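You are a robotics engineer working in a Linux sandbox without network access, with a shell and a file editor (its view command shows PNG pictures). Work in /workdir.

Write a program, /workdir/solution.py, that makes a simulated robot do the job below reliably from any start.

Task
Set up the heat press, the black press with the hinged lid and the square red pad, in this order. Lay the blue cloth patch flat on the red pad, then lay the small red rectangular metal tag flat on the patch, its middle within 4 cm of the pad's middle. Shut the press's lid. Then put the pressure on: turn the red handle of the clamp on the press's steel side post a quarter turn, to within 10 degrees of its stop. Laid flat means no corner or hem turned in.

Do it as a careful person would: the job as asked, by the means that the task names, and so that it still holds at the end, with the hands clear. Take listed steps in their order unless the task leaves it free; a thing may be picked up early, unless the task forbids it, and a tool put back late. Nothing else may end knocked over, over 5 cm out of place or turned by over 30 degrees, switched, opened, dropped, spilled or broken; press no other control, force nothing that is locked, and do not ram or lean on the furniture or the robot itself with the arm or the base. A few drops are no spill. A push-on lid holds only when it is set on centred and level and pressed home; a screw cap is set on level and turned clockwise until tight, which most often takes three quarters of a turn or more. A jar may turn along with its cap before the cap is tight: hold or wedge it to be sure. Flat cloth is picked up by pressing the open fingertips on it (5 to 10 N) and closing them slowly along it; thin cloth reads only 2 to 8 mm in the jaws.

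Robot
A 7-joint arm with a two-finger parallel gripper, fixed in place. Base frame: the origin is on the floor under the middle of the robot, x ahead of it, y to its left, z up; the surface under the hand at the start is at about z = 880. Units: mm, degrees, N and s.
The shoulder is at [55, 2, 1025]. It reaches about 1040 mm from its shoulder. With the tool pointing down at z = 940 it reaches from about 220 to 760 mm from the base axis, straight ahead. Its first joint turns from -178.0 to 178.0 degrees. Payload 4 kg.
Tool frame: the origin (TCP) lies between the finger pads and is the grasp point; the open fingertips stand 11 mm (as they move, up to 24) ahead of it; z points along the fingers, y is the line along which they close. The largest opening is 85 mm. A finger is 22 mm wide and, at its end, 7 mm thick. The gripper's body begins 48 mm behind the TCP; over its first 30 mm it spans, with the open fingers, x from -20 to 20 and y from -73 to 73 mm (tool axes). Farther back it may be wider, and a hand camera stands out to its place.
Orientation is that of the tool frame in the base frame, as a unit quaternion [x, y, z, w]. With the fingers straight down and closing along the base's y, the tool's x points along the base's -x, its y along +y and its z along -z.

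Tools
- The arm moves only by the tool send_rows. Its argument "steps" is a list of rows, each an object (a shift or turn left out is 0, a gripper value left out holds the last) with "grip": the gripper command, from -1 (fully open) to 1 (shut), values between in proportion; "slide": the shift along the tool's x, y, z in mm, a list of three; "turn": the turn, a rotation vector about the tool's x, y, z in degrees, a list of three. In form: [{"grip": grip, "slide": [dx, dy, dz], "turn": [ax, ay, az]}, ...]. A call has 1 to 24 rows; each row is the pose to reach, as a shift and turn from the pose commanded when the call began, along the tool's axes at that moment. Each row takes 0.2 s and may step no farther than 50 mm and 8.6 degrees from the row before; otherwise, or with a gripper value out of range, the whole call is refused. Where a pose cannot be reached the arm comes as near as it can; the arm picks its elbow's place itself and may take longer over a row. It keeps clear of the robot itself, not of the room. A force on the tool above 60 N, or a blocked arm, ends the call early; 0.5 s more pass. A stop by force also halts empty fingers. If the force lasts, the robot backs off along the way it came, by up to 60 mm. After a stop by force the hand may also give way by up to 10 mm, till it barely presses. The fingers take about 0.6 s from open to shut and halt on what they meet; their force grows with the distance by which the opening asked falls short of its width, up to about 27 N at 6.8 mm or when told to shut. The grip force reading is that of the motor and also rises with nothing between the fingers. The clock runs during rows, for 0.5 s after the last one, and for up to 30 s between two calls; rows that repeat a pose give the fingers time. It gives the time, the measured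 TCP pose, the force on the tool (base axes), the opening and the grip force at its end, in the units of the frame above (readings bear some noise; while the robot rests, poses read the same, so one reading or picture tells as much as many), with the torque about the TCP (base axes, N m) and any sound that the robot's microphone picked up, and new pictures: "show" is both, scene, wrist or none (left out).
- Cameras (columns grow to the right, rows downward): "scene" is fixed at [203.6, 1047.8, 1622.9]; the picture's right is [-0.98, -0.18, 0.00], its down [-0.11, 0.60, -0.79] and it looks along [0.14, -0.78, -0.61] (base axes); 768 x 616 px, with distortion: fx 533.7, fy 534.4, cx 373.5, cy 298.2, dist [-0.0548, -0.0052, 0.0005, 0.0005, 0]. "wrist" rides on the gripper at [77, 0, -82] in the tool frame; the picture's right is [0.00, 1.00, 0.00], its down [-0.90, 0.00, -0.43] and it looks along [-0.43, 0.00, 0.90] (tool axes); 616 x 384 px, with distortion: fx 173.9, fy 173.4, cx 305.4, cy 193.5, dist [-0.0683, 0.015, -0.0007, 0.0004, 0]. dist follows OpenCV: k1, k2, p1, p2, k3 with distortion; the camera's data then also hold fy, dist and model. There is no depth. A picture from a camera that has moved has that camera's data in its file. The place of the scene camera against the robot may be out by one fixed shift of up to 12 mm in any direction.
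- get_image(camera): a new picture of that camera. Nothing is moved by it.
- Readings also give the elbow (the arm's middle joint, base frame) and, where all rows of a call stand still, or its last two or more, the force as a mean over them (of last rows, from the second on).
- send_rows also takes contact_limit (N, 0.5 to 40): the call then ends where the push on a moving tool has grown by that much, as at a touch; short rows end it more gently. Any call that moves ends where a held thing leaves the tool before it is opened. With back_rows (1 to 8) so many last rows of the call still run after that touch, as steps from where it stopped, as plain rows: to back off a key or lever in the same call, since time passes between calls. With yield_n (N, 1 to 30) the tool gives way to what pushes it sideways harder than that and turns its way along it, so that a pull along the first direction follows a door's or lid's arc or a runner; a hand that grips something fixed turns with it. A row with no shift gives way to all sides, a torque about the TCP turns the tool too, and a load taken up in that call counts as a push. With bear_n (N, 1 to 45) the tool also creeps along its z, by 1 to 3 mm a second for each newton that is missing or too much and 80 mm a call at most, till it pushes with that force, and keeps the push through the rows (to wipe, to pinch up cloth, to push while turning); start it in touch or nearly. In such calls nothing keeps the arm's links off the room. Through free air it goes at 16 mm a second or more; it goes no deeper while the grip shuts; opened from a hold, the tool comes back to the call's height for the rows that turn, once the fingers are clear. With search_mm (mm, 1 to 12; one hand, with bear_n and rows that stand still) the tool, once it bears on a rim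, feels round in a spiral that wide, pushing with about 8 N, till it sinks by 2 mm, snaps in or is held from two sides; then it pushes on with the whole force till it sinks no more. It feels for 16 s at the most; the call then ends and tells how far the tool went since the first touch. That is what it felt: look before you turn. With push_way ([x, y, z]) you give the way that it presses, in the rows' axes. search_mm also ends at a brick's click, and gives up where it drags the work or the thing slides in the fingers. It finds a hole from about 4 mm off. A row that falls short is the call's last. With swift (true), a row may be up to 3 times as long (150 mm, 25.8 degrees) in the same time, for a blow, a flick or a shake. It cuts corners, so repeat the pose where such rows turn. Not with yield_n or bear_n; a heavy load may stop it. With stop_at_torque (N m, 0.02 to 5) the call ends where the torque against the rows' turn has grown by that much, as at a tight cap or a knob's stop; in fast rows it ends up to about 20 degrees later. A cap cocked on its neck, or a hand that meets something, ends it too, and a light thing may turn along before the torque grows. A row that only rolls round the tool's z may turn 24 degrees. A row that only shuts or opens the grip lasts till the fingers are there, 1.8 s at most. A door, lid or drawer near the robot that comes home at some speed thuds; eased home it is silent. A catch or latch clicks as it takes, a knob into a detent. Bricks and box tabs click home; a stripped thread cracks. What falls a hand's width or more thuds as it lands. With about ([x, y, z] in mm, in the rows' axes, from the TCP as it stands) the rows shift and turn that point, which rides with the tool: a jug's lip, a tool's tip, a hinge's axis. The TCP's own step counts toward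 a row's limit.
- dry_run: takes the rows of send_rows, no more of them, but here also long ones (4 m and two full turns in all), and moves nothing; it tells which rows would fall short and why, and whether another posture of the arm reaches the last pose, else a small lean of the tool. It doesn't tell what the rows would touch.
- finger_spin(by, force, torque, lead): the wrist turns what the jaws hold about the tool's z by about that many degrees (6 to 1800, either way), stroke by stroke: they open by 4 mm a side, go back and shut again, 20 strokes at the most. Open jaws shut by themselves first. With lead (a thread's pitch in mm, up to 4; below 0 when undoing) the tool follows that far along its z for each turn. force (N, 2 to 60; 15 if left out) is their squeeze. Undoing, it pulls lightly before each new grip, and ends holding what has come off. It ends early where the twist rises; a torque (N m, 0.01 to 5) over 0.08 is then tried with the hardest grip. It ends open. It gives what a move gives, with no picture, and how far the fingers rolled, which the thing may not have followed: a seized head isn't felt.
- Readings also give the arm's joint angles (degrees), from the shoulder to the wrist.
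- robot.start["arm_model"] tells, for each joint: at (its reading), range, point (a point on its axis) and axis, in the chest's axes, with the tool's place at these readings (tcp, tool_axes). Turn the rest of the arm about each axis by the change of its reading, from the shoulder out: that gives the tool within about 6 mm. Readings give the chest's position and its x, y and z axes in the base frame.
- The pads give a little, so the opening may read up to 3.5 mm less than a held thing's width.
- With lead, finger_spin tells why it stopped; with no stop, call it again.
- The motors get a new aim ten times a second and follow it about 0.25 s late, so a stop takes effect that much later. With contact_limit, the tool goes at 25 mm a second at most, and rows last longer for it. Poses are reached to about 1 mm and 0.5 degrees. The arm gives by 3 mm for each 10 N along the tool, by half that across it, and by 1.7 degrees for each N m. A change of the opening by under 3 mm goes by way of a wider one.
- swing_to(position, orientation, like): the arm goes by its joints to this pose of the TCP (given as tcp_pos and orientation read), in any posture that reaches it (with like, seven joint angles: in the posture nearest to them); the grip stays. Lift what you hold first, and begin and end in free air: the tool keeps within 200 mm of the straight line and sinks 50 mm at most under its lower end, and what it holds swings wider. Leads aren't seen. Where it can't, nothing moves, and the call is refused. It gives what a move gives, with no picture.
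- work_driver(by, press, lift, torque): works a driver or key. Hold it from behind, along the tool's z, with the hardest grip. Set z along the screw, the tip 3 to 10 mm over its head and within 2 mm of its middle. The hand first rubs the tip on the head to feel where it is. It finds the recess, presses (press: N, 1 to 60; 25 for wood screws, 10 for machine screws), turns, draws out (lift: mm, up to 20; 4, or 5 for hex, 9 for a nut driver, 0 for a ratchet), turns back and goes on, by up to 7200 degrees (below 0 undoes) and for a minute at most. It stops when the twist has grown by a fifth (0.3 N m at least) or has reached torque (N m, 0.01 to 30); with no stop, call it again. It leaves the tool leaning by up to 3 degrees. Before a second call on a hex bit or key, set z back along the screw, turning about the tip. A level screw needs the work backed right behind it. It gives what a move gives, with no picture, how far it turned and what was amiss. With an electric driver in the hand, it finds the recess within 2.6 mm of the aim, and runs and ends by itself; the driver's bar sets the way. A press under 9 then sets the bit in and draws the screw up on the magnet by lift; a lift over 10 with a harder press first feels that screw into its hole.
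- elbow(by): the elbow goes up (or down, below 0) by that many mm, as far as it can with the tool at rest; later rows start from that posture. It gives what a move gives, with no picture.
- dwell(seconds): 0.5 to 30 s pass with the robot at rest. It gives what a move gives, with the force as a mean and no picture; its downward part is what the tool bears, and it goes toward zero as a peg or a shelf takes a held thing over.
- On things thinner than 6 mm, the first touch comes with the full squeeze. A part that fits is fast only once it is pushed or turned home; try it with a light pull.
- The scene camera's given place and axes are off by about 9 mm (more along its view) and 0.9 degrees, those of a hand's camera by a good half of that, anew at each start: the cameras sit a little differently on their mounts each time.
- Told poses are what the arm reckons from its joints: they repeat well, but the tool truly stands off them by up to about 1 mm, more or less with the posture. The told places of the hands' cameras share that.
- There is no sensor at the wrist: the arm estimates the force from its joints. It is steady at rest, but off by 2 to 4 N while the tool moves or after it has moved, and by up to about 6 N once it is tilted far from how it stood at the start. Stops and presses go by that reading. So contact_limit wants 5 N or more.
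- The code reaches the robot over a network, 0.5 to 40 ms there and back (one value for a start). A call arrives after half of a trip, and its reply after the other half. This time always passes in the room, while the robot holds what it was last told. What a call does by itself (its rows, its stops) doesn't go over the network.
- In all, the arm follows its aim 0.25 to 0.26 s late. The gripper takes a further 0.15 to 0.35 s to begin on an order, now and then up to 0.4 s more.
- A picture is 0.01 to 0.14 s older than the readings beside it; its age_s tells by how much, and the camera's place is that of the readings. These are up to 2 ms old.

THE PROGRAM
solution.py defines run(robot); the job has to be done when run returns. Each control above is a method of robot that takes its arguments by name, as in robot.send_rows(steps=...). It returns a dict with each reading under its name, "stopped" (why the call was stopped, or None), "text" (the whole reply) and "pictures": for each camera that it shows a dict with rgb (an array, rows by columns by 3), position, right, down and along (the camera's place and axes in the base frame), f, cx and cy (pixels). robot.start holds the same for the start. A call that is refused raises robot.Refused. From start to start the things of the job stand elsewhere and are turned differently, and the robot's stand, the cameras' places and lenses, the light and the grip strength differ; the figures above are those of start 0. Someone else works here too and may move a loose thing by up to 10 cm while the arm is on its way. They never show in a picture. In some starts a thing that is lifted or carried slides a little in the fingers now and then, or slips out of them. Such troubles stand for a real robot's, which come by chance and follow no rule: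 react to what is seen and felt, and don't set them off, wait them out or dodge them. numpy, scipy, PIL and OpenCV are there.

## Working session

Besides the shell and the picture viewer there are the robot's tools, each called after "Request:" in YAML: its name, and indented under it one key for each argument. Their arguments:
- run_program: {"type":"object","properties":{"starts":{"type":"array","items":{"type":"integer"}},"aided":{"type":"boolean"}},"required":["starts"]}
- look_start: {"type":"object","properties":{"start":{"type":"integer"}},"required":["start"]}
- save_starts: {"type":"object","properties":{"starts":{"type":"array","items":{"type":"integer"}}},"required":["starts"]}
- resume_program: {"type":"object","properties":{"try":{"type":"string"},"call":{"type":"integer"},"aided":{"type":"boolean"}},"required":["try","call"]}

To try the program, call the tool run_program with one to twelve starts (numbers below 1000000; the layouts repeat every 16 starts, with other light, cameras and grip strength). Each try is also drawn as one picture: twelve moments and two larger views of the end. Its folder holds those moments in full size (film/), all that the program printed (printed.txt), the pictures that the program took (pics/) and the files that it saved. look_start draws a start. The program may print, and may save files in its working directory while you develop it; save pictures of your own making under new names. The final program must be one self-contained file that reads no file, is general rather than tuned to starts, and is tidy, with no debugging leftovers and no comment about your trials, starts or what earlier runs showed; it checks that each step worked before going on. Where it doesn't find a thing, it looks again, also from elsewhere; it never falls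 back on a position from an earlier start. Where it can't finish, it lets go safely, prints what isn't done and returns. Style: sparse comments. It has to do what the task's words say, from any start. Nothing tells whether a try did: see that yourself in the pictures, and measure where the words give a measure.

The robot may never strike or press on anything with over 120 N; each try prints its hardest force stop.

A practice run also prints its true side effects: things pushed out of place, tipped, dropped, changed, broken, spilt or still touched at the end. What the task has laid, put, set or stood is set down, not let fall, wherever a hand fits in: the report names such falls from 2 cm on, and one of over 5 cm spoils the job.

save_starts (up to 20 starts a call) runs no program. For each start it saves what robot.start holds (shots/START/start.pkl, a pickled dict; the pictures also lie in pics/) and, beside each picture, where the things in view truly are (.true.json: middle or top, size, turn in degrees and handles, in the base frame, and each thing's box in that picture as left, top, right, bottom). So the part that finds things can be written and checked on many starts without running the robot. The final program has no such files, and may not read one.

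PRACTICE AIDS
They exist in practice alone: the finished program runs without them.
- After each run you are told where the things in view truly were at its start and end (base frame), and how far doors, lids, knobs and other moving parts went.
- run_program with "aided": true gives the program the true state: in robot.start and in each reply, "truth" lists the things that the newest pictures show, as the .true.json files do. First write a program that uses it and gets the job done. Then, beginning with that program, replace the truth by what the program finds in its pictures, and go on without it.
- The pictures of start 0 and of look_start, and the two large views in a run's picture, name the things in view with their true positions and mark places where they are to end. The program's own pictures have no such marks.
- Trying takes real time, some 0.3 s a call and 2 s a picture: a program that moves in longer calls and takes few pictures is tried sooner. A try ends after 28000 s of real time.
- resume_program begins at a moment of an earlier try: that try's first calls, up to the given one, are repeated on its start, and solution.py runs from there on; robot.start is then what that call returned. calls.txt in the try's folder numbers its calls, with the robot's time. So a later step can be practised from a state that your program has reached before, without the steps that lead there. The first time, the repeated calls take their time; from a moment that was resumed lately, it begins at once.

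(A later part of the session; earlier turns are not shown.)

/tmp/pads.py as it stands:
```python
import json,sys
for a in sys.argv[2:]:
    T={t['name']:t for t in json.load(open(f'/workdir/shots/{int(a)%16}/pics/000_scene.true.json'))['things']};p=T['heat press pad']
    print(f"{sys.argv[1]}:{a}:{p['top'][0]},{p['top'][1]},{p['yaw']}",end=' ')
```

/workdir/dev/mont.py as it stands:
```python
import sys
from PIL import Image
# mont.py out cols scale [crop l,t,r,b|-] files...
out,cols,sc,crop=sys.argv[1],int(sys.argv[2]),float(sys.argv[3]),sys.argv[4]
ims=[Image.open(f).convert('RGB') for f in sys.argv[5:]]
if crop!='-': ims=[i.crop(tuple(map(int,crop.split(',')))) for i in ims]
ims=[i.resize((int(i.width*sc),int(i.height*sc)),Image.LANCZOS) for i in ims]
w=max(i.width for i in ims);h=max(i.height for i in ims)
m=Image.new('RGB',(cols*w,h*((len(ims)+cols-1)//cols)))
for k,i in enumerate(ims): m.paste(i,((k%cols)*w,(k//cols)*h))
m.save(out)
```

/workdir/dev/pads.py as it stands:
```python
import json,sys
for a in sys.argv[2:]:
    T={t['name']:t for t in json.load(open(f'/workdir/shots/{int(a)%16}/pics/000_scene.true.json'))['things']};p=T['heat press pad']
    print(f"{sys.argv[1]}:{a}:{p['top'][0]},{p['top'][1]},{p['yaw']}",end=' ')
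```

Request:
run_program:
  starts: [217,218,219,220,221,222]

```text
start 217: the program ran to its end; ended at 125 s after 66 calls; force stops 0; side effects: none; picture: runs/037_start217/film.png
truly, at the start (base frame, mm): blue cloth patch middle [274.0, 397.0, 883.0], its own corners [[224.0, 451.0, 883.0], [224.0, 352.0, 886.0], [322.0, 344.0, 884.0], [322.0, 443.0, 885.0]], 100% lying open; heat press pad top [485.0, 230.0, 952.0], turned -90.0 degrees; red aluminium tag middle [387.0, 482.0, 881.0], turned -81.0 degrees; heat press lid middle [580.0, 230.0, 1102.0], turned to 70.0 degrees (shut 0.0, open 70.0); heat press clamp lever middle [426.0, 69.0, 1014.0], turned to 0.0 degrees (shut 0.0, open 90.0); heat press clamp sleeve middle [430.0, 114.0, 1024.0], slid to -0.0 (shut 0.0, open 10.0); scrap granulator lid middle [524.0, -160.0, 1106.0], turned to -0.0 degrees (shut 0.0, open 100.0); swarf brush middle [400.0, 30.0, 897.0], turned -90.0 degrees; scrap granulator front roller middle [517.0, -160.0, 1033.0], turned to -0.0 degrees (shut 0.0, open 360.0); scrap granulator rear roller middle [542.0, -160.0, 1033.0], turned to -0.0 degrees (shut 0.0, open 360.0); heat press power switch middle [367.0, 145.0, 915.0], turned to -0.0 degrees (shut 0.0, open 24.0); red failed print middle [290.0, -125.0, 893.0], turned -88.0 degrees; heat press heat dial middle [362.0, 210.0, 917.0], turned to 0.0 degrees (shut 0.0, open 240.0); scrap granulator flake box middle [521.0, -160.0, 915.0], slid to 0.0 (shut 0.0, open 100.0); yellow failed print middle [290.0, -175.0, 893.0], turned -87.0 degrees; failed prints tray middle [290.0, -200.0, 889.0], turned -90.0 degrees
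truly, at the end (base frame, mm): heat press pad top [485.0, 230.0, 952.0], turned -90.0 degrees; heat press lid middle [492.0, 230.0, 976.0], turned to 0.9 degrees (shut 0.0, open 70.0); heat press clamp lever middle [385.0, 118.0, 1020.0], turned to 90.0 degrees (shut 0.0, open 90.0); heat press power switch middle [367.0, 145.0, 915.0], turned to -0.0 degrees (shut 0.0, open 24.0); heat press heat dial middle [362.0, 210.0, 917.0], turned to 0.0 degrees (shut 0.0, open 240.0); swarf brush middle [400.0, 30.0, 897.0], turned -90.0 degrees; heat press middle [510.0, 227.0, 967.0], turned -90.0 degrees; white cloth patch middle [274.0, 267.0, 883.0], its own corners [[224.0, 321.0, 884.0], [224.0, 222.0, 883.0], [322.0, 214.0, 883.0], [323.0, 313.0, 883.0]], 100% lying open; scrap granulator lid middle [524.0, -160.0, 1106.0], turned to -0.0 degrees (shut 0.0, open 100.0); scrap granulator front roller middle [517.0, -160.0, 1033.0], turned to -0.0 degrees (shut 0.0, open 360.0); red failed print middle [290.0, -125.0, 893.0], turned -88.0 degrees; scrap granulator rear roller middle [542.0, -160.0, 1033.0], turned to -0.0 degrees (shut 0.0, open 360.0); yellow failed print middle [290.0, -175.0, 893.0], turned -87.0 degrees; scrap granulator flake box middle [521.0, -160.0, 915.0], slid to 0.0 (shut 0.0, open 100.0); failed prints tray middle [290.0, -200.0, 889.0], turned -90.0 degrees; green failed print middle [290.0, -225.0, 893.0], turned -91.0 degrees
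truly, parts that move: heat press lid turns from 0 (shut) to 70 (open) degrees: 70 at the start, 0.8 to 70 on the way, 0.9 at the end; heat press clamp lever turns from 0 (shut) to 90 (open) degrees: 0 at the start, 0 to 90 on the way, 90 at the end; heat press clamp sleeve slides from 0 (shut) to 10 (open) mm: -0 at the start, -0 to -0 on the way, -0 at the end; scrap granulator lid turns from 0 (shut) to 100 (open) degrees: -0 at the start, -0 to -0 on the way, -0 at the end; scrap granulator front roller turns from 0 (shut) to 360 (open) degrees: -0 at the start, -0 to -0 on the way, -0 at the end; scrap granulator rear roller turns from 0 (shut) to 360 (open) degrees: -0 at the start, -0 to -0 on the way, -0 at the end; heat press power switch turns from 0 (shut) to 24 (open) degrees: -0 at the start, -0 to -0 on the way, -0 at the end; heat press heat dial turns from 0 (shut) to 240 (open) degrees: 0 at the start, 0 to 0 on the way, 0 at the end
The press is set up.

start 218: the program ran to its end; ended at 147 s after 76 calls; force stops 0; side effects: none; picture: runs/037_start218/film.png
truly, at the start (base frame, mm): blue cloth patch middle [324.0, 397.0, 883.0], its own corners [[274.0, 451.0, 883.0], [274.0, 352.0, 886.0], [372.0, 344.0, 884.0], [372.0, 443.0, 885.0]], 100% lying open; heat press pad top [535.0, 230.0, 952.0], turned -90.0 degrees; red aluminium tag middle [398.0, 579.0, 881.0], turned 103.0 degrees; heat press lid middle [630.0, 230.0, 1102.0], turned to 70.0 degrees (shut 0.0, open 70.0); heat press clamp lever middle [476.0, 69.0, 1014.0], turned to 0.0 degrees (shut 0.0, open 90.0); heat press clamp sleeve middle [480.0, 114.0, 1024.0], slid to -0.0 (shut 0.0, open 10.0); swarf brush middle [450.0, 30.0, 897.0], turned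 -90.0 degrees; scrap granulator lid middle [574.0, -160.0, 1106.0], turned to -0.0 degrees (shut 0.0, open 100.0); red failed print middle [340.0, -125.0, 893.0], turned -88.0 degrees; heat press power switch middle [417.0, 145.0, 915.0], turned to -0.0 degrees (shut 0.0, open 24.0); yellow failed print middle [340.0, -175.0, 893.0], turned -87.0 degrees; heat press heat dial middle [412.0, 210.0, 917.0], turned to 0.0 degrees (shut 0.0, open 240.0); failed prints tray middle [340.0, -200.0, 889.0], turned -90.0 degrees; green failed print middle [340.0, -225.0, 893.0], turned -91.0 degrees; scrap granulator flake box middle [571.0, -160.0, 915.0], slid to 0.0 (shut 0.0, open 100.0); white failed print middle [340.0, -275.0, 893.0], turned -96.0 degrees
truly, at the end (base frame, mm): heat press pad top [535.0, 230.0, 952.0], turned -90.0 degrees; heat press lid middle [542.0, 230.0, 976.0], turned to 0.8 degrees (shut 0.0, open 70.0); heat press clamp lever middle [435.0, 118.0, 1020.0], turned to 90.0 degrees (shut 0.0, open 90.0); heat press clamp sleeve middle [480.0, 114.0, 1030.0], slid to 5.6 (shut 0.0, open 10.0); heat press power switch middle [417.0, 145.0, 915.0], turned to -0.0 degrees (shut 0.0, open 24.0); heat press heat dial middle [412.0, 210.0, 917.0], turned to 0.0 degrees (shut 0.0, open 240.0); swarf brush middle [450.0, 30.0, 897.0], turned -90.0 degrees; heat press middle [560.0, 227.0, 967.0], turned -90.0 degrees; white cloth patch middle [324.0, 267.0, 883.0], its own corners [[274.0, 321.0, 884.0], [274.0, 222.0, 883.0], [372.0, 214.0, 883.0], [373.0, 313.0, 883.0]], 100% lying open; scrap granulator lid middle [574.0, -160.0, 1106.0], turned to -0.0 degrees (shut 0.0, open 100.0); red failed print middle [340.0, -125.0, 893.0], turned -88.0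 degrees; yellow failed print middle [340.0, -175.0, 893.0], turned -87.0 degrees; scrap granulator flake box middle [571.0, -160.0, 915.0], slid to 0.0 (shut 0.0, open 100.0); failed prints tray middle [340.0, -200.0, 889.0], turned -90.0 degrees; green failed print middle [340.0, -225.0, 893.0], turned -91.0 degrees; heat press plug middle [808.0, 180.0, 980.0], turned -90.0 degrees
truly, parts that move: heat press lid turns from 0 (shut) to 70 (open) degrees: 70 at the start, 0.8 to 70 on the way, 0.8 at the end; heat press clamp lever turns from 0 (shut) to 90 (open) degrees: 0 at the start, 0 to 90 on the way, 90 at the end; heat press clamp sleeve slides from 0 (shut) to 10 (open) mm: -0 at the start, -0 to 5.6 on the way, 5.6 at the end; scrap granulator lid turns from 0 (shut) to 100 (open) degrees: -0 at the start, -0 to -0 on the way, -0 at the end; heat press power switch turns from 0 (shut) to 24 (open) degrees: -0 at the start, -0 to -0 on the way, -0 at the end; heat press heat dial turns from 0 (shut) to 240 (open) degrees: 0 at the start, 0 to 0 on the way, 0 at the end; scrap granulator flake box slides from 0 (shut) to 100 (open) mm: 0 at the start, 0 to 0 on the way, 0 at the end; badge press lever turns from 0 (shut) to 80 (open) degrees: -0 at the start, -0 to -0 on the way, -0 at the end
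The press is set up.

start 219: the program ran to its end; ended at 129 s after 65 calls; force stops 0; side effects: none; picture: runs/037_start219/film.png
truly, at the start (base frame, mm): blue cloth patch middle [374.0, 447.0, 883.0], its own corners [[324.0, 501.0, 883.0], [324.0, 402.0, 886.0], [422.0, 394.0, 884.0], [422.0, 493.0, 885.0]], 100% lying open; heat press pad top [585.0, 280.0, 952.0], turned -90.0 degrees; red aluminium tag middle [471.0, 513.0, 881.0], turned -92.0 degrees; heat press lid middle [680.0, 280.0, 1102.0], turned to 70.0 degrees (shut 0.0, open 70.0); heat press clamp lever middle [526.0, 119.0, 1014.0], turned to 0.0 degrees (shut 0.0, open 90.0); red failed print middle [390.0, -75.0, 893.0], turned -88.0 degrees; heat press clamp sleeve middle [530.0, 164.0, 1024.0], slid to -0.0 (shut 0.0, open 10.0); yellow failed print middle [390.0, -125.0, 893.0], turned -87.0 degrees; scrap granulator lid middle [624.0, -110.0, 1106.0], turned to -0.0 degrees (shut 0.0, open 100.0); swarf brush middle [500.0, 80.0, 897.0], turned -90.0 degrees; failed prints tray middle [390.0, -150.0, 889.0], turned -90.0 degrees; green failed print middle [390.0, -175.0, 893.0], turned -91.0 degrees; heat press power switch middle [467.0, 195.0, 915.0], turned to -0.0 degrees (shut 0.0, open 24.0); white failed print middle [390.0, -225.0, 893.0], turned -96.0 degrees; scrap granulator flake box middle [621.0, -110.0, 915.0], slid to 0.0 (shut 0.0, open 100.0); heat press heat dial middle [462.0, 260.0, 917.0], turned to 0.0 degrees (shut 0.0, open 240.0)
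truly, at the end (base frame, mm): heat press pad top [585.0, 280.0, 952.0], turned -90.0 degrees; heat press lid middle [592.0, 280.0, 976.0], turned to 0.9 degrees (shut 0.0, open 70.0); heat press clamp lever middle [485.0, 168.0, 1020.0], turned to 90.0 degrees (shut 0.0, open 90.0); heat press clamp sleeve middle [530.0, 164.0, 1030.0], slid to 5.7 (shut 0.0, open 10.0); heat press power switch middle [467.0, 195.0, 915.0], turned to -0.0 degrees (shut 0.0, open 24.0); heat press heat dial middle [462.0, 260.0, 917.0], turned to 0.0 degrees (shut 0.0, open 240.0); swarf brush middle [500.0, 80.0, 897.0], turned -90.0 degrees; heat press middle [610.0, 277.0, 967.0], turned -90.0 degrees; white cloth patch middle [374.0, 317.0, 883.0], its own corners [[324.0, 371.0, 884.0], [324.0, 272.0, 883.0], [422.0, 264.0, 883.0], [423.0, 363.0, 883.0]], 100% lying open; scrap granulator lid middle [624.0, -110.0, 1106.0], turned to -0.0 degrees (shut 0.0, open 100.0); red failed print middle [390.0, -75.0, 893.0], turned -88.0 degrees; yellow failed print middle [390.0, -125.0, 893.0], turned -87.0 degrees; scrap granulator flake box middle [621.0, -110.0, 915.0], slid to 0.0 (shut 0.0, open 100.0); failed prints tray middle [390.0, -150.0, 889.0], turned -90.0 degrees; green failed print middle [390.0, -175.0, 893.0], turned -91.0 degrees; heat press plug middle [858.0, 230.0, 980.0], turned -90.0 degrees
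truly, parts that move: heat press lid turns from 0 (shut) to 70 (open) degrees: 70 at the start, 0.9 to 70 on the way, 0.9 at the end; heat press clamp lever turns from 0 (shut) to 90 (open) degrees: 0 at the start, 0 to 90 on the way, 90 at the end; heat press clamp sleeve slides from 0 (shut) to 10 (open) mm: -0 at the start, -0 to 5.7 on the way, 5.7 at the end; scrap granulator lid turns from 0 (shut) to 100 (open) degrees: -0 at the start, -0 to -0 on the way, -0 at the end; heat press power switch turns from 0 (shut) to 24 (open) degrees: -0 at the start, -0 to -0 on the way, -0 at the end; scrap granulator flake box slides from 0 (shut) to 100 (open) mm: 0 at the start, 0 to 0 on the way, 0 at the end; heat press heat dial turns from 0 (shut) to 240 (open) degrees: 0 at the start, 0 to 0 on the way, 0 at the end; badge press lever turns from 0 (shut) to 80 (open) degrees: -0 at the start, -0 to -0 on the way, -0 at the end
The press is set up.

start 220: the program ran to its end; ended at 180 s after 97 calls; force stops 0; side effects: none; picture: runs/037_start220/film.png
truly, at the start (base frame, mm): blue cloth patch middle [274.0, 397.0, 883.0], its own corners [[224.0, 451.0, 883.0], [224.0, 352.0, 886.0], [322.0, 344.0, 884.0], [322.0, 443.0, 885.0]], 100% lying open; heat press pad top [485.0, 230.0, 952.0], turned -90.0 degrees; red aluminium tag middle [329.0, 511.0, 881.0], turned -67.0 degrees; heat press lid middle [580.0, 230.0, 1102.0], turned to 70.0 degrees (shut 0.0, open 70.0); heat press clamp lever middle [426.0, 69.0, 1014.0], turned to 0.0 degrees (shut 0.0, open 90.0); heat press clamp sleeve middle [430.0, 114.0, 1024.0], slid to -0.0 (shut 0.0, open 10.0); scrap granulator lid middle [524.0, -160.0, 1106.0], turned to -0.0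 degrees (shut 0.0, open 100.0); swarf brush middle [400.0, 30.0, 897.0], turned -90.0 degrees; scrap granulator front roller middle [517.0, -160.0, 1033.0], turned to -0.0 degrees (shut 0.0, open 360.0); scrap granulator rear roller middle [542.0, -160.0, 1033.0], turned to -0.0 degrees (shut 0.0, open 360.0); heat press power switch middle [367.0, 145.0, 915.0], turned to -0.0 degrees (shut 0.0, open 24.0); red failed print middle [290.0, -125.0, 893.0], turned -88.0 degrees; heat press heat dial middle [362.0, 210.0, 917.0], turned to 0.0 degrees (shut 0.0, open 240.0); scrap granulator flake box middle [521.0, -160.0, 915.0], slid to 0.0 (shut 0.0, open 100.0); yellow failed print middle [290.0, -175.0, 893.0], turned -87.0 degrees; failed prints tray middle [290.0, -200.0, 889.0], turned -90.0 degrees
truly, at the end (base frame, mm): heat press pad top [485.0, 230.0, 952.0], turned -90.0 degrees; heat press lid middle [492.0, 230.0, 976.0], turned to 0.8 degrees (shut 0.0, open 70.0); heat press clamp lever middle [385.0, 118.0, 1020.0], turned to 90.0 degrees (shut 0.0, open 90.0); heat press power switch middle [367.0, 145.0, 915.0], turned to -0.0 degrees (shut 0.0, open 24.0); heat press heat dial middle [362.0, 210.0, 917.0], turned to 0.0 degrees (shut 0.0, open 240.0); swarf brush middle [400.0, 30.0, 897.0], turned -90.0 degrees; heat press middle [510.0, 227.0, 967.0], turned -90.0 degrees; white cloth patch middle [274.0, 267.0, 883.0], its own corners [[224.0, 321.0, 884.0], [224.0, 222.0, 883.0], [322.0, 214.0, 883.0], [323.0, 313.0, 883.0]], 100% lying open; scrap granulator lid middle [524.0, -160.0, 1106.0], turned to -0.0 degrees (shut 0.0, open 100.0); scrap granulator front roller middle [517.0, -160.0, 1033.0], turned to -0.0 degrees (shut 0.0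, open 360.0); red failed print middle [290.0, -125.0, 893.0], turned -88.0 degrees; scrap granulator rear roller middle [542.0, -160.0, 1033.0], turned to -0.0 degrees (shut 0.0, open 360.0); yellow failed print middle [290.0, -175.0, 893.0], turned -87.0 degrees; scrap granulator flake box middle [521.0, -160.0, 915.0], slid to 0.0 (shut 0.0, open 100.0); failed prints tray middle [290.0, -200.0, 889.0], turned -90.0 degrees; green failed print middle [290.0, -225.0, 893.0], turned -91.0 degrees
truly, parts that move: heat press lid turns from 0 (shut) to 70 (open) degrees: 70 at the start, 0.8 to 70 on the way, 0.8 at the end; heat press clamp lever turns from 0 (shut) to 90 (open) degrees: 0 at the start, 0 to 90 on the way, 90 at the end; heat press clamp sleeve slides from 0 (shut) to 10 (open) mm: -0 at the start, -0 to -0 on the way, -0 at the end; scrap granulator lid turns from 0 (shut) to 100 (open) degrees: -0 at the start, -0 to -0 on the way, -0 at the end; scrap granulator front roller turns from 0 (shut) to 360 (open) degrees: -0 at the start, -0 to -0 on the way, -0 at the end; scrap granulator rear roller turns from 0 (shut) to 360 (open) degrees: -0 at the start, -0 to -0 on the way, -0 at the end; heat press power switch turns from 0 (shut) to 24 (open) degrees: -0 at the start, -0 to -0 on the way, -0 at the end; heat press heat dial turns from 0 (shut) to 240 (open) degrees: 0 at the start, 0 to 0 on the way, 0 at the end
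The press is set up.

start 221: the program ran to its end; ended at 129 s after 67 calls; force stops 0; side effects: none; picture: runs/037_start221/film.png
truly, at the start (base frame, mm): blue cloth patch middle [510.0, -19.0, 883.0], its own corners [[513.0, 55.0, 883.0], [443.0, -15.0, 886.0], [506.0, -91.0, 884.0], [577.0, -21.0, 885.0]], 100% lying open; heat press pad top [541.0, -286.0, 952.0], turned -135.0 degrees; red aluminium tag middle [751.0, 72.0, 881.0], turned -37.0 degrees; heat press lid middle [608.0, -354.0, 1102.0], turned to 70.0 degrees (shut 0.0, open 70.0); heat press clamp lever middle [386.0, -358.0, 1014.0], turned to 0.0 degrees (shut 0.0, open 90.0); white cloth patch middle [418.0, -111.0, 883.0], its own corners [[421.0, -37.0, 884.0], [350.0, -107.0, 883.0], [414.0, -183.0, 883.0], [485.0, -113.0, 883.0]], 100% lying open; heat press heat dial middle [440.0, -214.0, 917.0], turned to 0.0 degrees (shut 0.0, open 240.0); heat press power switch middle [397.0, -263.0, 915.0], turned to -0.0 degrees (shut 0.0, open 24.0); heat press clamp sleeve middle [420.0, -330.0, 1024.0], slid to -0.0 (shut 0.0, open 10.0); teal button badge middle [658.0, 92.0, 883.0], turned -135.0 degrees; badge press lever middle [775.0, -54.0, 1146.0], turned to -0.0 degrees (shut 0.0, open 80.0); yellow button badge middle [700.0, 134.0, 883.0], turned -135.0 degrees; heat press middle [557.0, -306.0, 967.0], turned -135.0 degrees; badge press ram middle [806.0, -28.0, 1036.0], slid to -0.0 (shut 0.0, open 43.0)
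truly, at the end (base frame, mm): heat press pad top [541.0, -286.0, 952.0], turned -135.0 degrees; heat press lid middle [545.0, -292.0, 976.0], turned to 0.8 degrees (shut 0.0, open 70.0); heat press clamp lever middle [391.0, -295.0, 1020.0], turned to 90.0 degrees (shut 0.0, open 90.0); heat press power switch middle [397.0, -263.0, 915.0], turned to -0.0 degrees (shut 0.0, open 24.0); heat press heat dial middle [440.0, -214.0, 917.0], turned to 0.0 degrees (shut 0.0, open 240.0); swarf brush middle [339.0, -368.0, 897.0], turned -135.0 degrees; heat press middle [557.0, -306.0, 967.0], turned -135.0 degrees; white cloth patch middle [418.0, -111.0, 883.0], its own corners [[421.0, -37.0, 884.0], [350.0, -107.0, 883.0], [414.0, -183.0, 883.0], [485.0, -113.0, 883.0]], 100% lying open; scrap granulator lid middle [293.0, -590.0, 1106.0], turned to -0.0 degrees (shut 0.0, open 100.0); red failed print middle [152.0, -400.0, 893.0], turned -133.0 degrees; yellow failed print middle [117.0, -435.0, 893.0], turned -132.0 degrees; scrap granulator flake box middle [291.0, -588.0, 915.0], slid to 0.0 (shut 0.0, open 100.0); failed prints tray middle [99.0, -453.0, 889.0], turned -135.0 degrees; green failed print middle [81.0, -470.0, 893.0], turned -136.0 degrees; heat press plug middle [698.0, -514.0, 980.0], turned -135.0 degrees; heat press cord middle [680.0, -468.0, 900.0]
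truly, parts that move: heat press lid turns from 0 (shut) to 70 (open) degrees: 70 at the start, 0.8 to 70 on the way, 0.8 at the end; heat press clamp lever turns from 0 (shut) to 90 (open) degrees: 0 at the start, 0 to 90 on the way, 90 at the end; heat press heat dial turns from 0 (shut) to 240 (open) degrees: 0 at the start, 0 to 0 on the way, 0 at the end; heat press power switch turns from 0 (shut) to 24 (open) degrees: -0 at the start, -0 to -0 on the way, -0 at the end; heat press clamp sleeve slides from 0 (shut) to 10 (open) mm: -0 at the start, -0 to -0 on the way, -0 at the end; badge press lever turns from 0 (shut) to 80 (open) degrees: -0 at the start, -0 to -0 on the way, -0 at the end; badge press ram slides from 0 (shut) to 43 (open) mm: -0 at the start, -0 to -0 on the way, -0 at the end; scrap granulator lid turns from 0 (shut) to 100 (open) degrees: -0 at the start, -0 to -0 on the way, -0 at the end
The press is set up.

start 222: the program ran to its end; ended at 138 s after 73 calls; force stops 0; side effects: none; picture: runs/037_start222/film.png
truly, at the start (base frame, mm): blue cloth patch middle [324.0, 447.0, 883.0], its own corners [[274.0, 501.0, 883.0], [274.0, 402.0, 886.0], [372.0, 394.0, 884.0], [372.0, 493.0, 885.0]], 100% lying open; heat press pad top [535.0, 280.0, 952.0], turned -90.0 degrees; red aluminium tag middle [522.0, 470.0, 881.0], turned -106.0 degrees; heat press lid middle [630.0, 280.0, 1102.0], turned to 70.0 degrees (shut 0.0, open 70.0); heat press clamp lever middle [476.0, 119.0, 1014.0], turned to 0.0 degrees (shut 0.0, open 90.0); heat press clamp sleeve middle [480.0, 164.0, 1024.0], slid to -0.0 (shut 0.0, open 10.0); scrap granulator lid middle [574.0, -110.0, 1106.0], turned to -0.0 degrees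 (shut 0.0, open 100.0); scrap granulator front roller middle [567.0, -110.0, 1033.0], turned to -0.0 degrees (shut 0.0, open 360.0); red failed print middle [340.0, -75.0, 893.0], turned -88.0 degrees; swarf brush middle [450.0, 80.0, 897.0], turned -90.0 degrees; scrap granulator rear roller middle [592.0, -110.0, 1033.0], turned to -0.0 degrees (shut 0.0, open 360.0); yellow failed print middle [340.0, -125.0, 893.0], turned -87.0 degrees; failed prints tray middle [340.0, -150.0, 889.0], turned -90.0 degrees; heat press power switch middle [417.0, 195.0, 915.0], turned to -0.0 degrees (shut 0.0, open 24.0); green failed print middle [340.0, -175.0, 893.0], turned -91.0 degrees; scrap granulator flake box middle [571.0, -110.0, 915.0], slid to 0.0 (shut 0.0, open 100.0)
truly, at the end (base frame, mm): heat press pad top [535.0, 280.0, 952.0], turned -90.0 degrees; heat press lid middle [542.0, 279.0, 975.0], turned to 0.7 degrees (shut 0.0, open 70.0); heat press clamp lever middle [435.0, 168.0, 1019.0], turned to 89.9 degrees (shut 0.0, open 90.0); heat press power switch middle [417.0, 195.0, 915.0], turned to -0.0 degrees (shut 0.0, open 24.0); heat press heat dial middle [412.0, 260.0, 917.0], turned to 0.0 degrees (shut 0.0, open 240.0); swarf brush middle [450.0, 80.0, 897.0], turned -90.0 degrees; heat press middle [560.0, 277.0, 967.0], turned -90.0 degrees; white cloth patch middle [324.0, 317.0, 883.0], its own corners [[274.0, 371.0, 884.0], [274.0, 272.0, 883.0], [372.0, 264.0, 883.0], [373.0, 363.0, 883.0]], 100% lying open; scrap granulator lid middle [574.0, -110.0, 1106.0], turned to -0.0 degrees (shut 0.0, open 100.0); scrap granulator front roller middle [567.0, -110.0, 1033.0], turned to -0.0 degrees (shut 0.0, open 360.0); red failed print middle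 [340.0, -75.0, 893.0], turned -88.0 degrees; scrap granulator rear roller middle [592.0, -110.0, 1033.0], turned to -0.0 degrees (shut 0.0, open 360.0); yellow failed print middle [340.0, -125.0, 893.0], turned -87.0 degrees; scrap granulator flake box middle [571.0, -110.0, 915.0], slid to 0.0 (shut 0.0, open 100.0); failed prints tray middle [340.0, -150.0, 889.0], turned -90.0 degrees; green failed print middle [340.0, -175.0, 893.0], turned -91.0 degrees
truly, parts that move: heat press lid turns from 0 (shut) to 70 (open) degrees: 70 at the start, 0.7 to 70 on the way, 0.7 at the end; heat press clamp lever turns from 0 (shut) to 90 (open) degrees: 0 at the start, 0 to 90 on the way, 89.9 at the end; heat press clamp sleeve slides from 0 (shut) to 10 (open) mm: -0 at the start, -0 to -0 on the way, -0 at the end; scrap granulator lid turns from 0 (shut) to 100 (open) degrees: -0 at the start, -0 to -0 on the way, -0 at the end; scrap granulator front roller turns from 0 (shut) to 360 (open) degrees: -0 at the start, -0 to -0 on the way, -0 at the end; scrap granulator rear roller turns from 0 (shut) to 360 (open) degrees: -0 at the start, -0 to -0 on the way, -0 at the end; heat press power switch turns from 0 (shut) to 24 (open) degrees: -0 at the start, -0 to -0 on the way, -0 at the end; scrap granulator flake box slides from 0 (shut) to 100 (open) mm: 0 at the start, 0 to 0 on the way, 0 at the end
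The press is set up.
```

```bash
cd /workdir; python3 dev/verify.py /tmp/v037.png $(python3 dev/pads.py 037 217 218 219 220 221 222); python3 dev/mont.py /tmp/v.png 1 0.62 - /tmp/v037.png
python3 dev/mont.py /tmp/m220.png 5 0.42 - $(ls runs/037_start220/pics/*_wrist.png | tail -18 | head -15); for s in 218 222; do python3 dev/mont.py /tmp/m$s.png 5 0.42 - $(ls runs/037_start$s/pics/*_wrist.png | tail -13 | head -10); done;  python3 - <<'EOF'
from PIL import Image
import numpy as np
Image.fromarray(np.vstack([np.array(Image.open(f'/tmp/m{s}.png')) for s in (220,218,222)])).save('/tmp/m.png')
EOF
sed -n 28,78p runs/037_start220/calls.txt | awk '{printf "%s:%s%s ", $1,$2,substr($4,1,1)}'
```

```text
217 057_wrist.png patch (array([-8.,  1.]), 9968, array([133., 143.], dtype=float32)) tag (array([0.3, 2.2]), 2.3)
218 069_wrist.png patch (array([ 5., -4.]), 10898, array([138., 150.], dtype=float32)) tag (array([ 9. , -2.3]), 9.3)
219 056_wrist.png patch (array([-10.,  -1.]), 9818, array([131., 142.], dtype=float32)) tag (array([-4.8,  2.8]), 5.5)
220 095_wrist.png patch (array([-7., -2.]), 10248, array([134., 145.], dtype=float32)) tag (array([0.5, 0.8]), 0.9)
221 059_wrist.png patch (array([-8., -4.]), 10188, array([135., 145.], dtype=float32)) tag (array([-0.5, -3.5]), 3.5)
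222 065_wrist.png patch (array([-5., -3.]), 9828, array([131., 142.], dtype=float32)) tag (array([ 2.7, -0.5]), 2.8)
28:57.3g 29:59.2s 30:62.2s 31:64.3s 32:65.0s 33:66.0s 34:66.9s 35:67.0g 36:68.5s 37:68.6g 38:71.7s 39:71.8g 40:74.0s 41:79.3s 42:81.3s 43:82.3s 44:83.4s 45:86.4s 46:88.3s 47:90.6s 48:91.6s 49:91.6g 50:92.7g 51:96.0s 52:96.0g 53:98.7s 54:98.7g 55:100.9s 56:100.9g 57:103.0s 58:105.3s 59:107.5s 60:107.5g 61:109.7s 62:109.7g 63:113.8s 64:113.8g 65:116.0s 66:116.0g 67:118.5s 68:120.3s 69:121.4s 70:125.0s 71:125.9s 72:127.2s 73:128.8s 74:131.1s 75:135.7s 76:135.7g 77:139.3s 78:143.1s 
```

View /tmp/v.png

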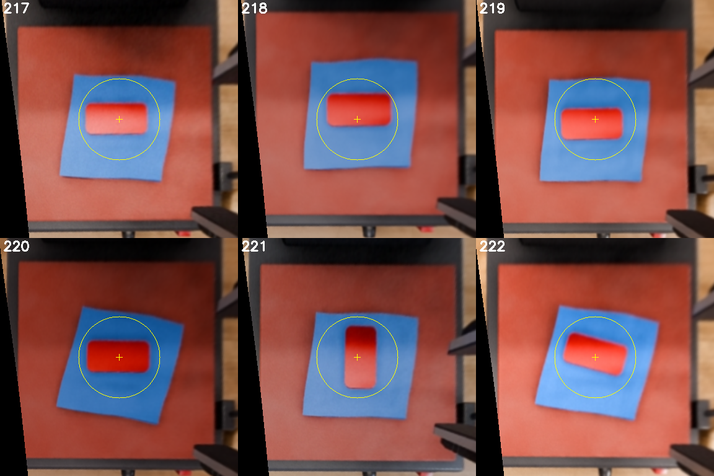

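View /tmp/m.png

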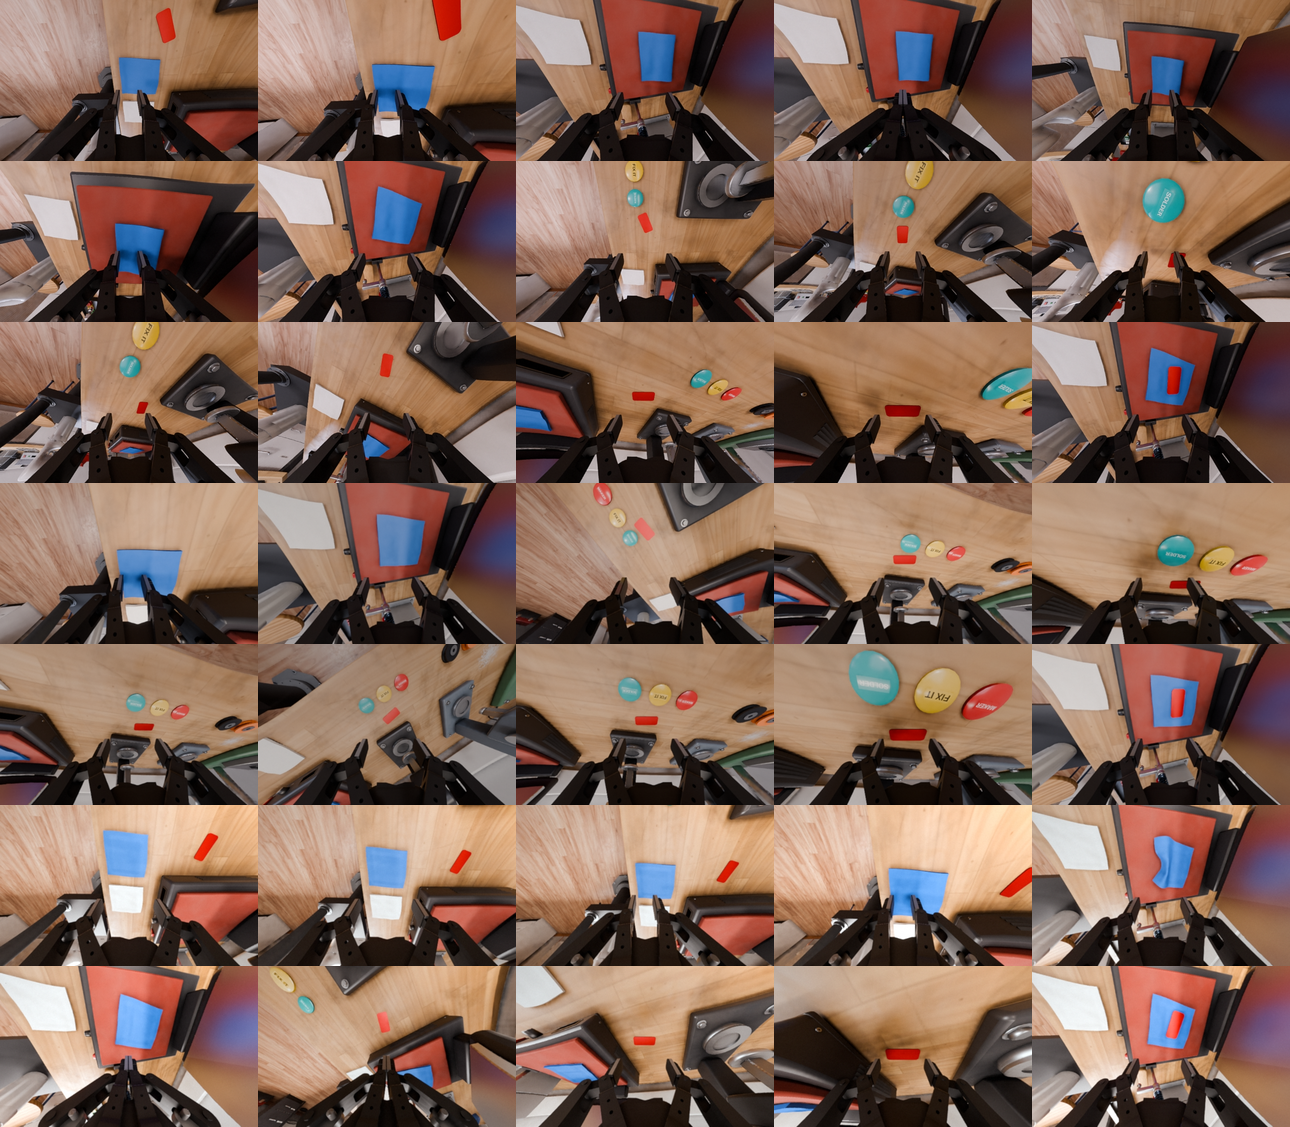

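```bash
cd /workdir; cmp solution.py dev/final_v2.py && echo same
```

```text
same
```

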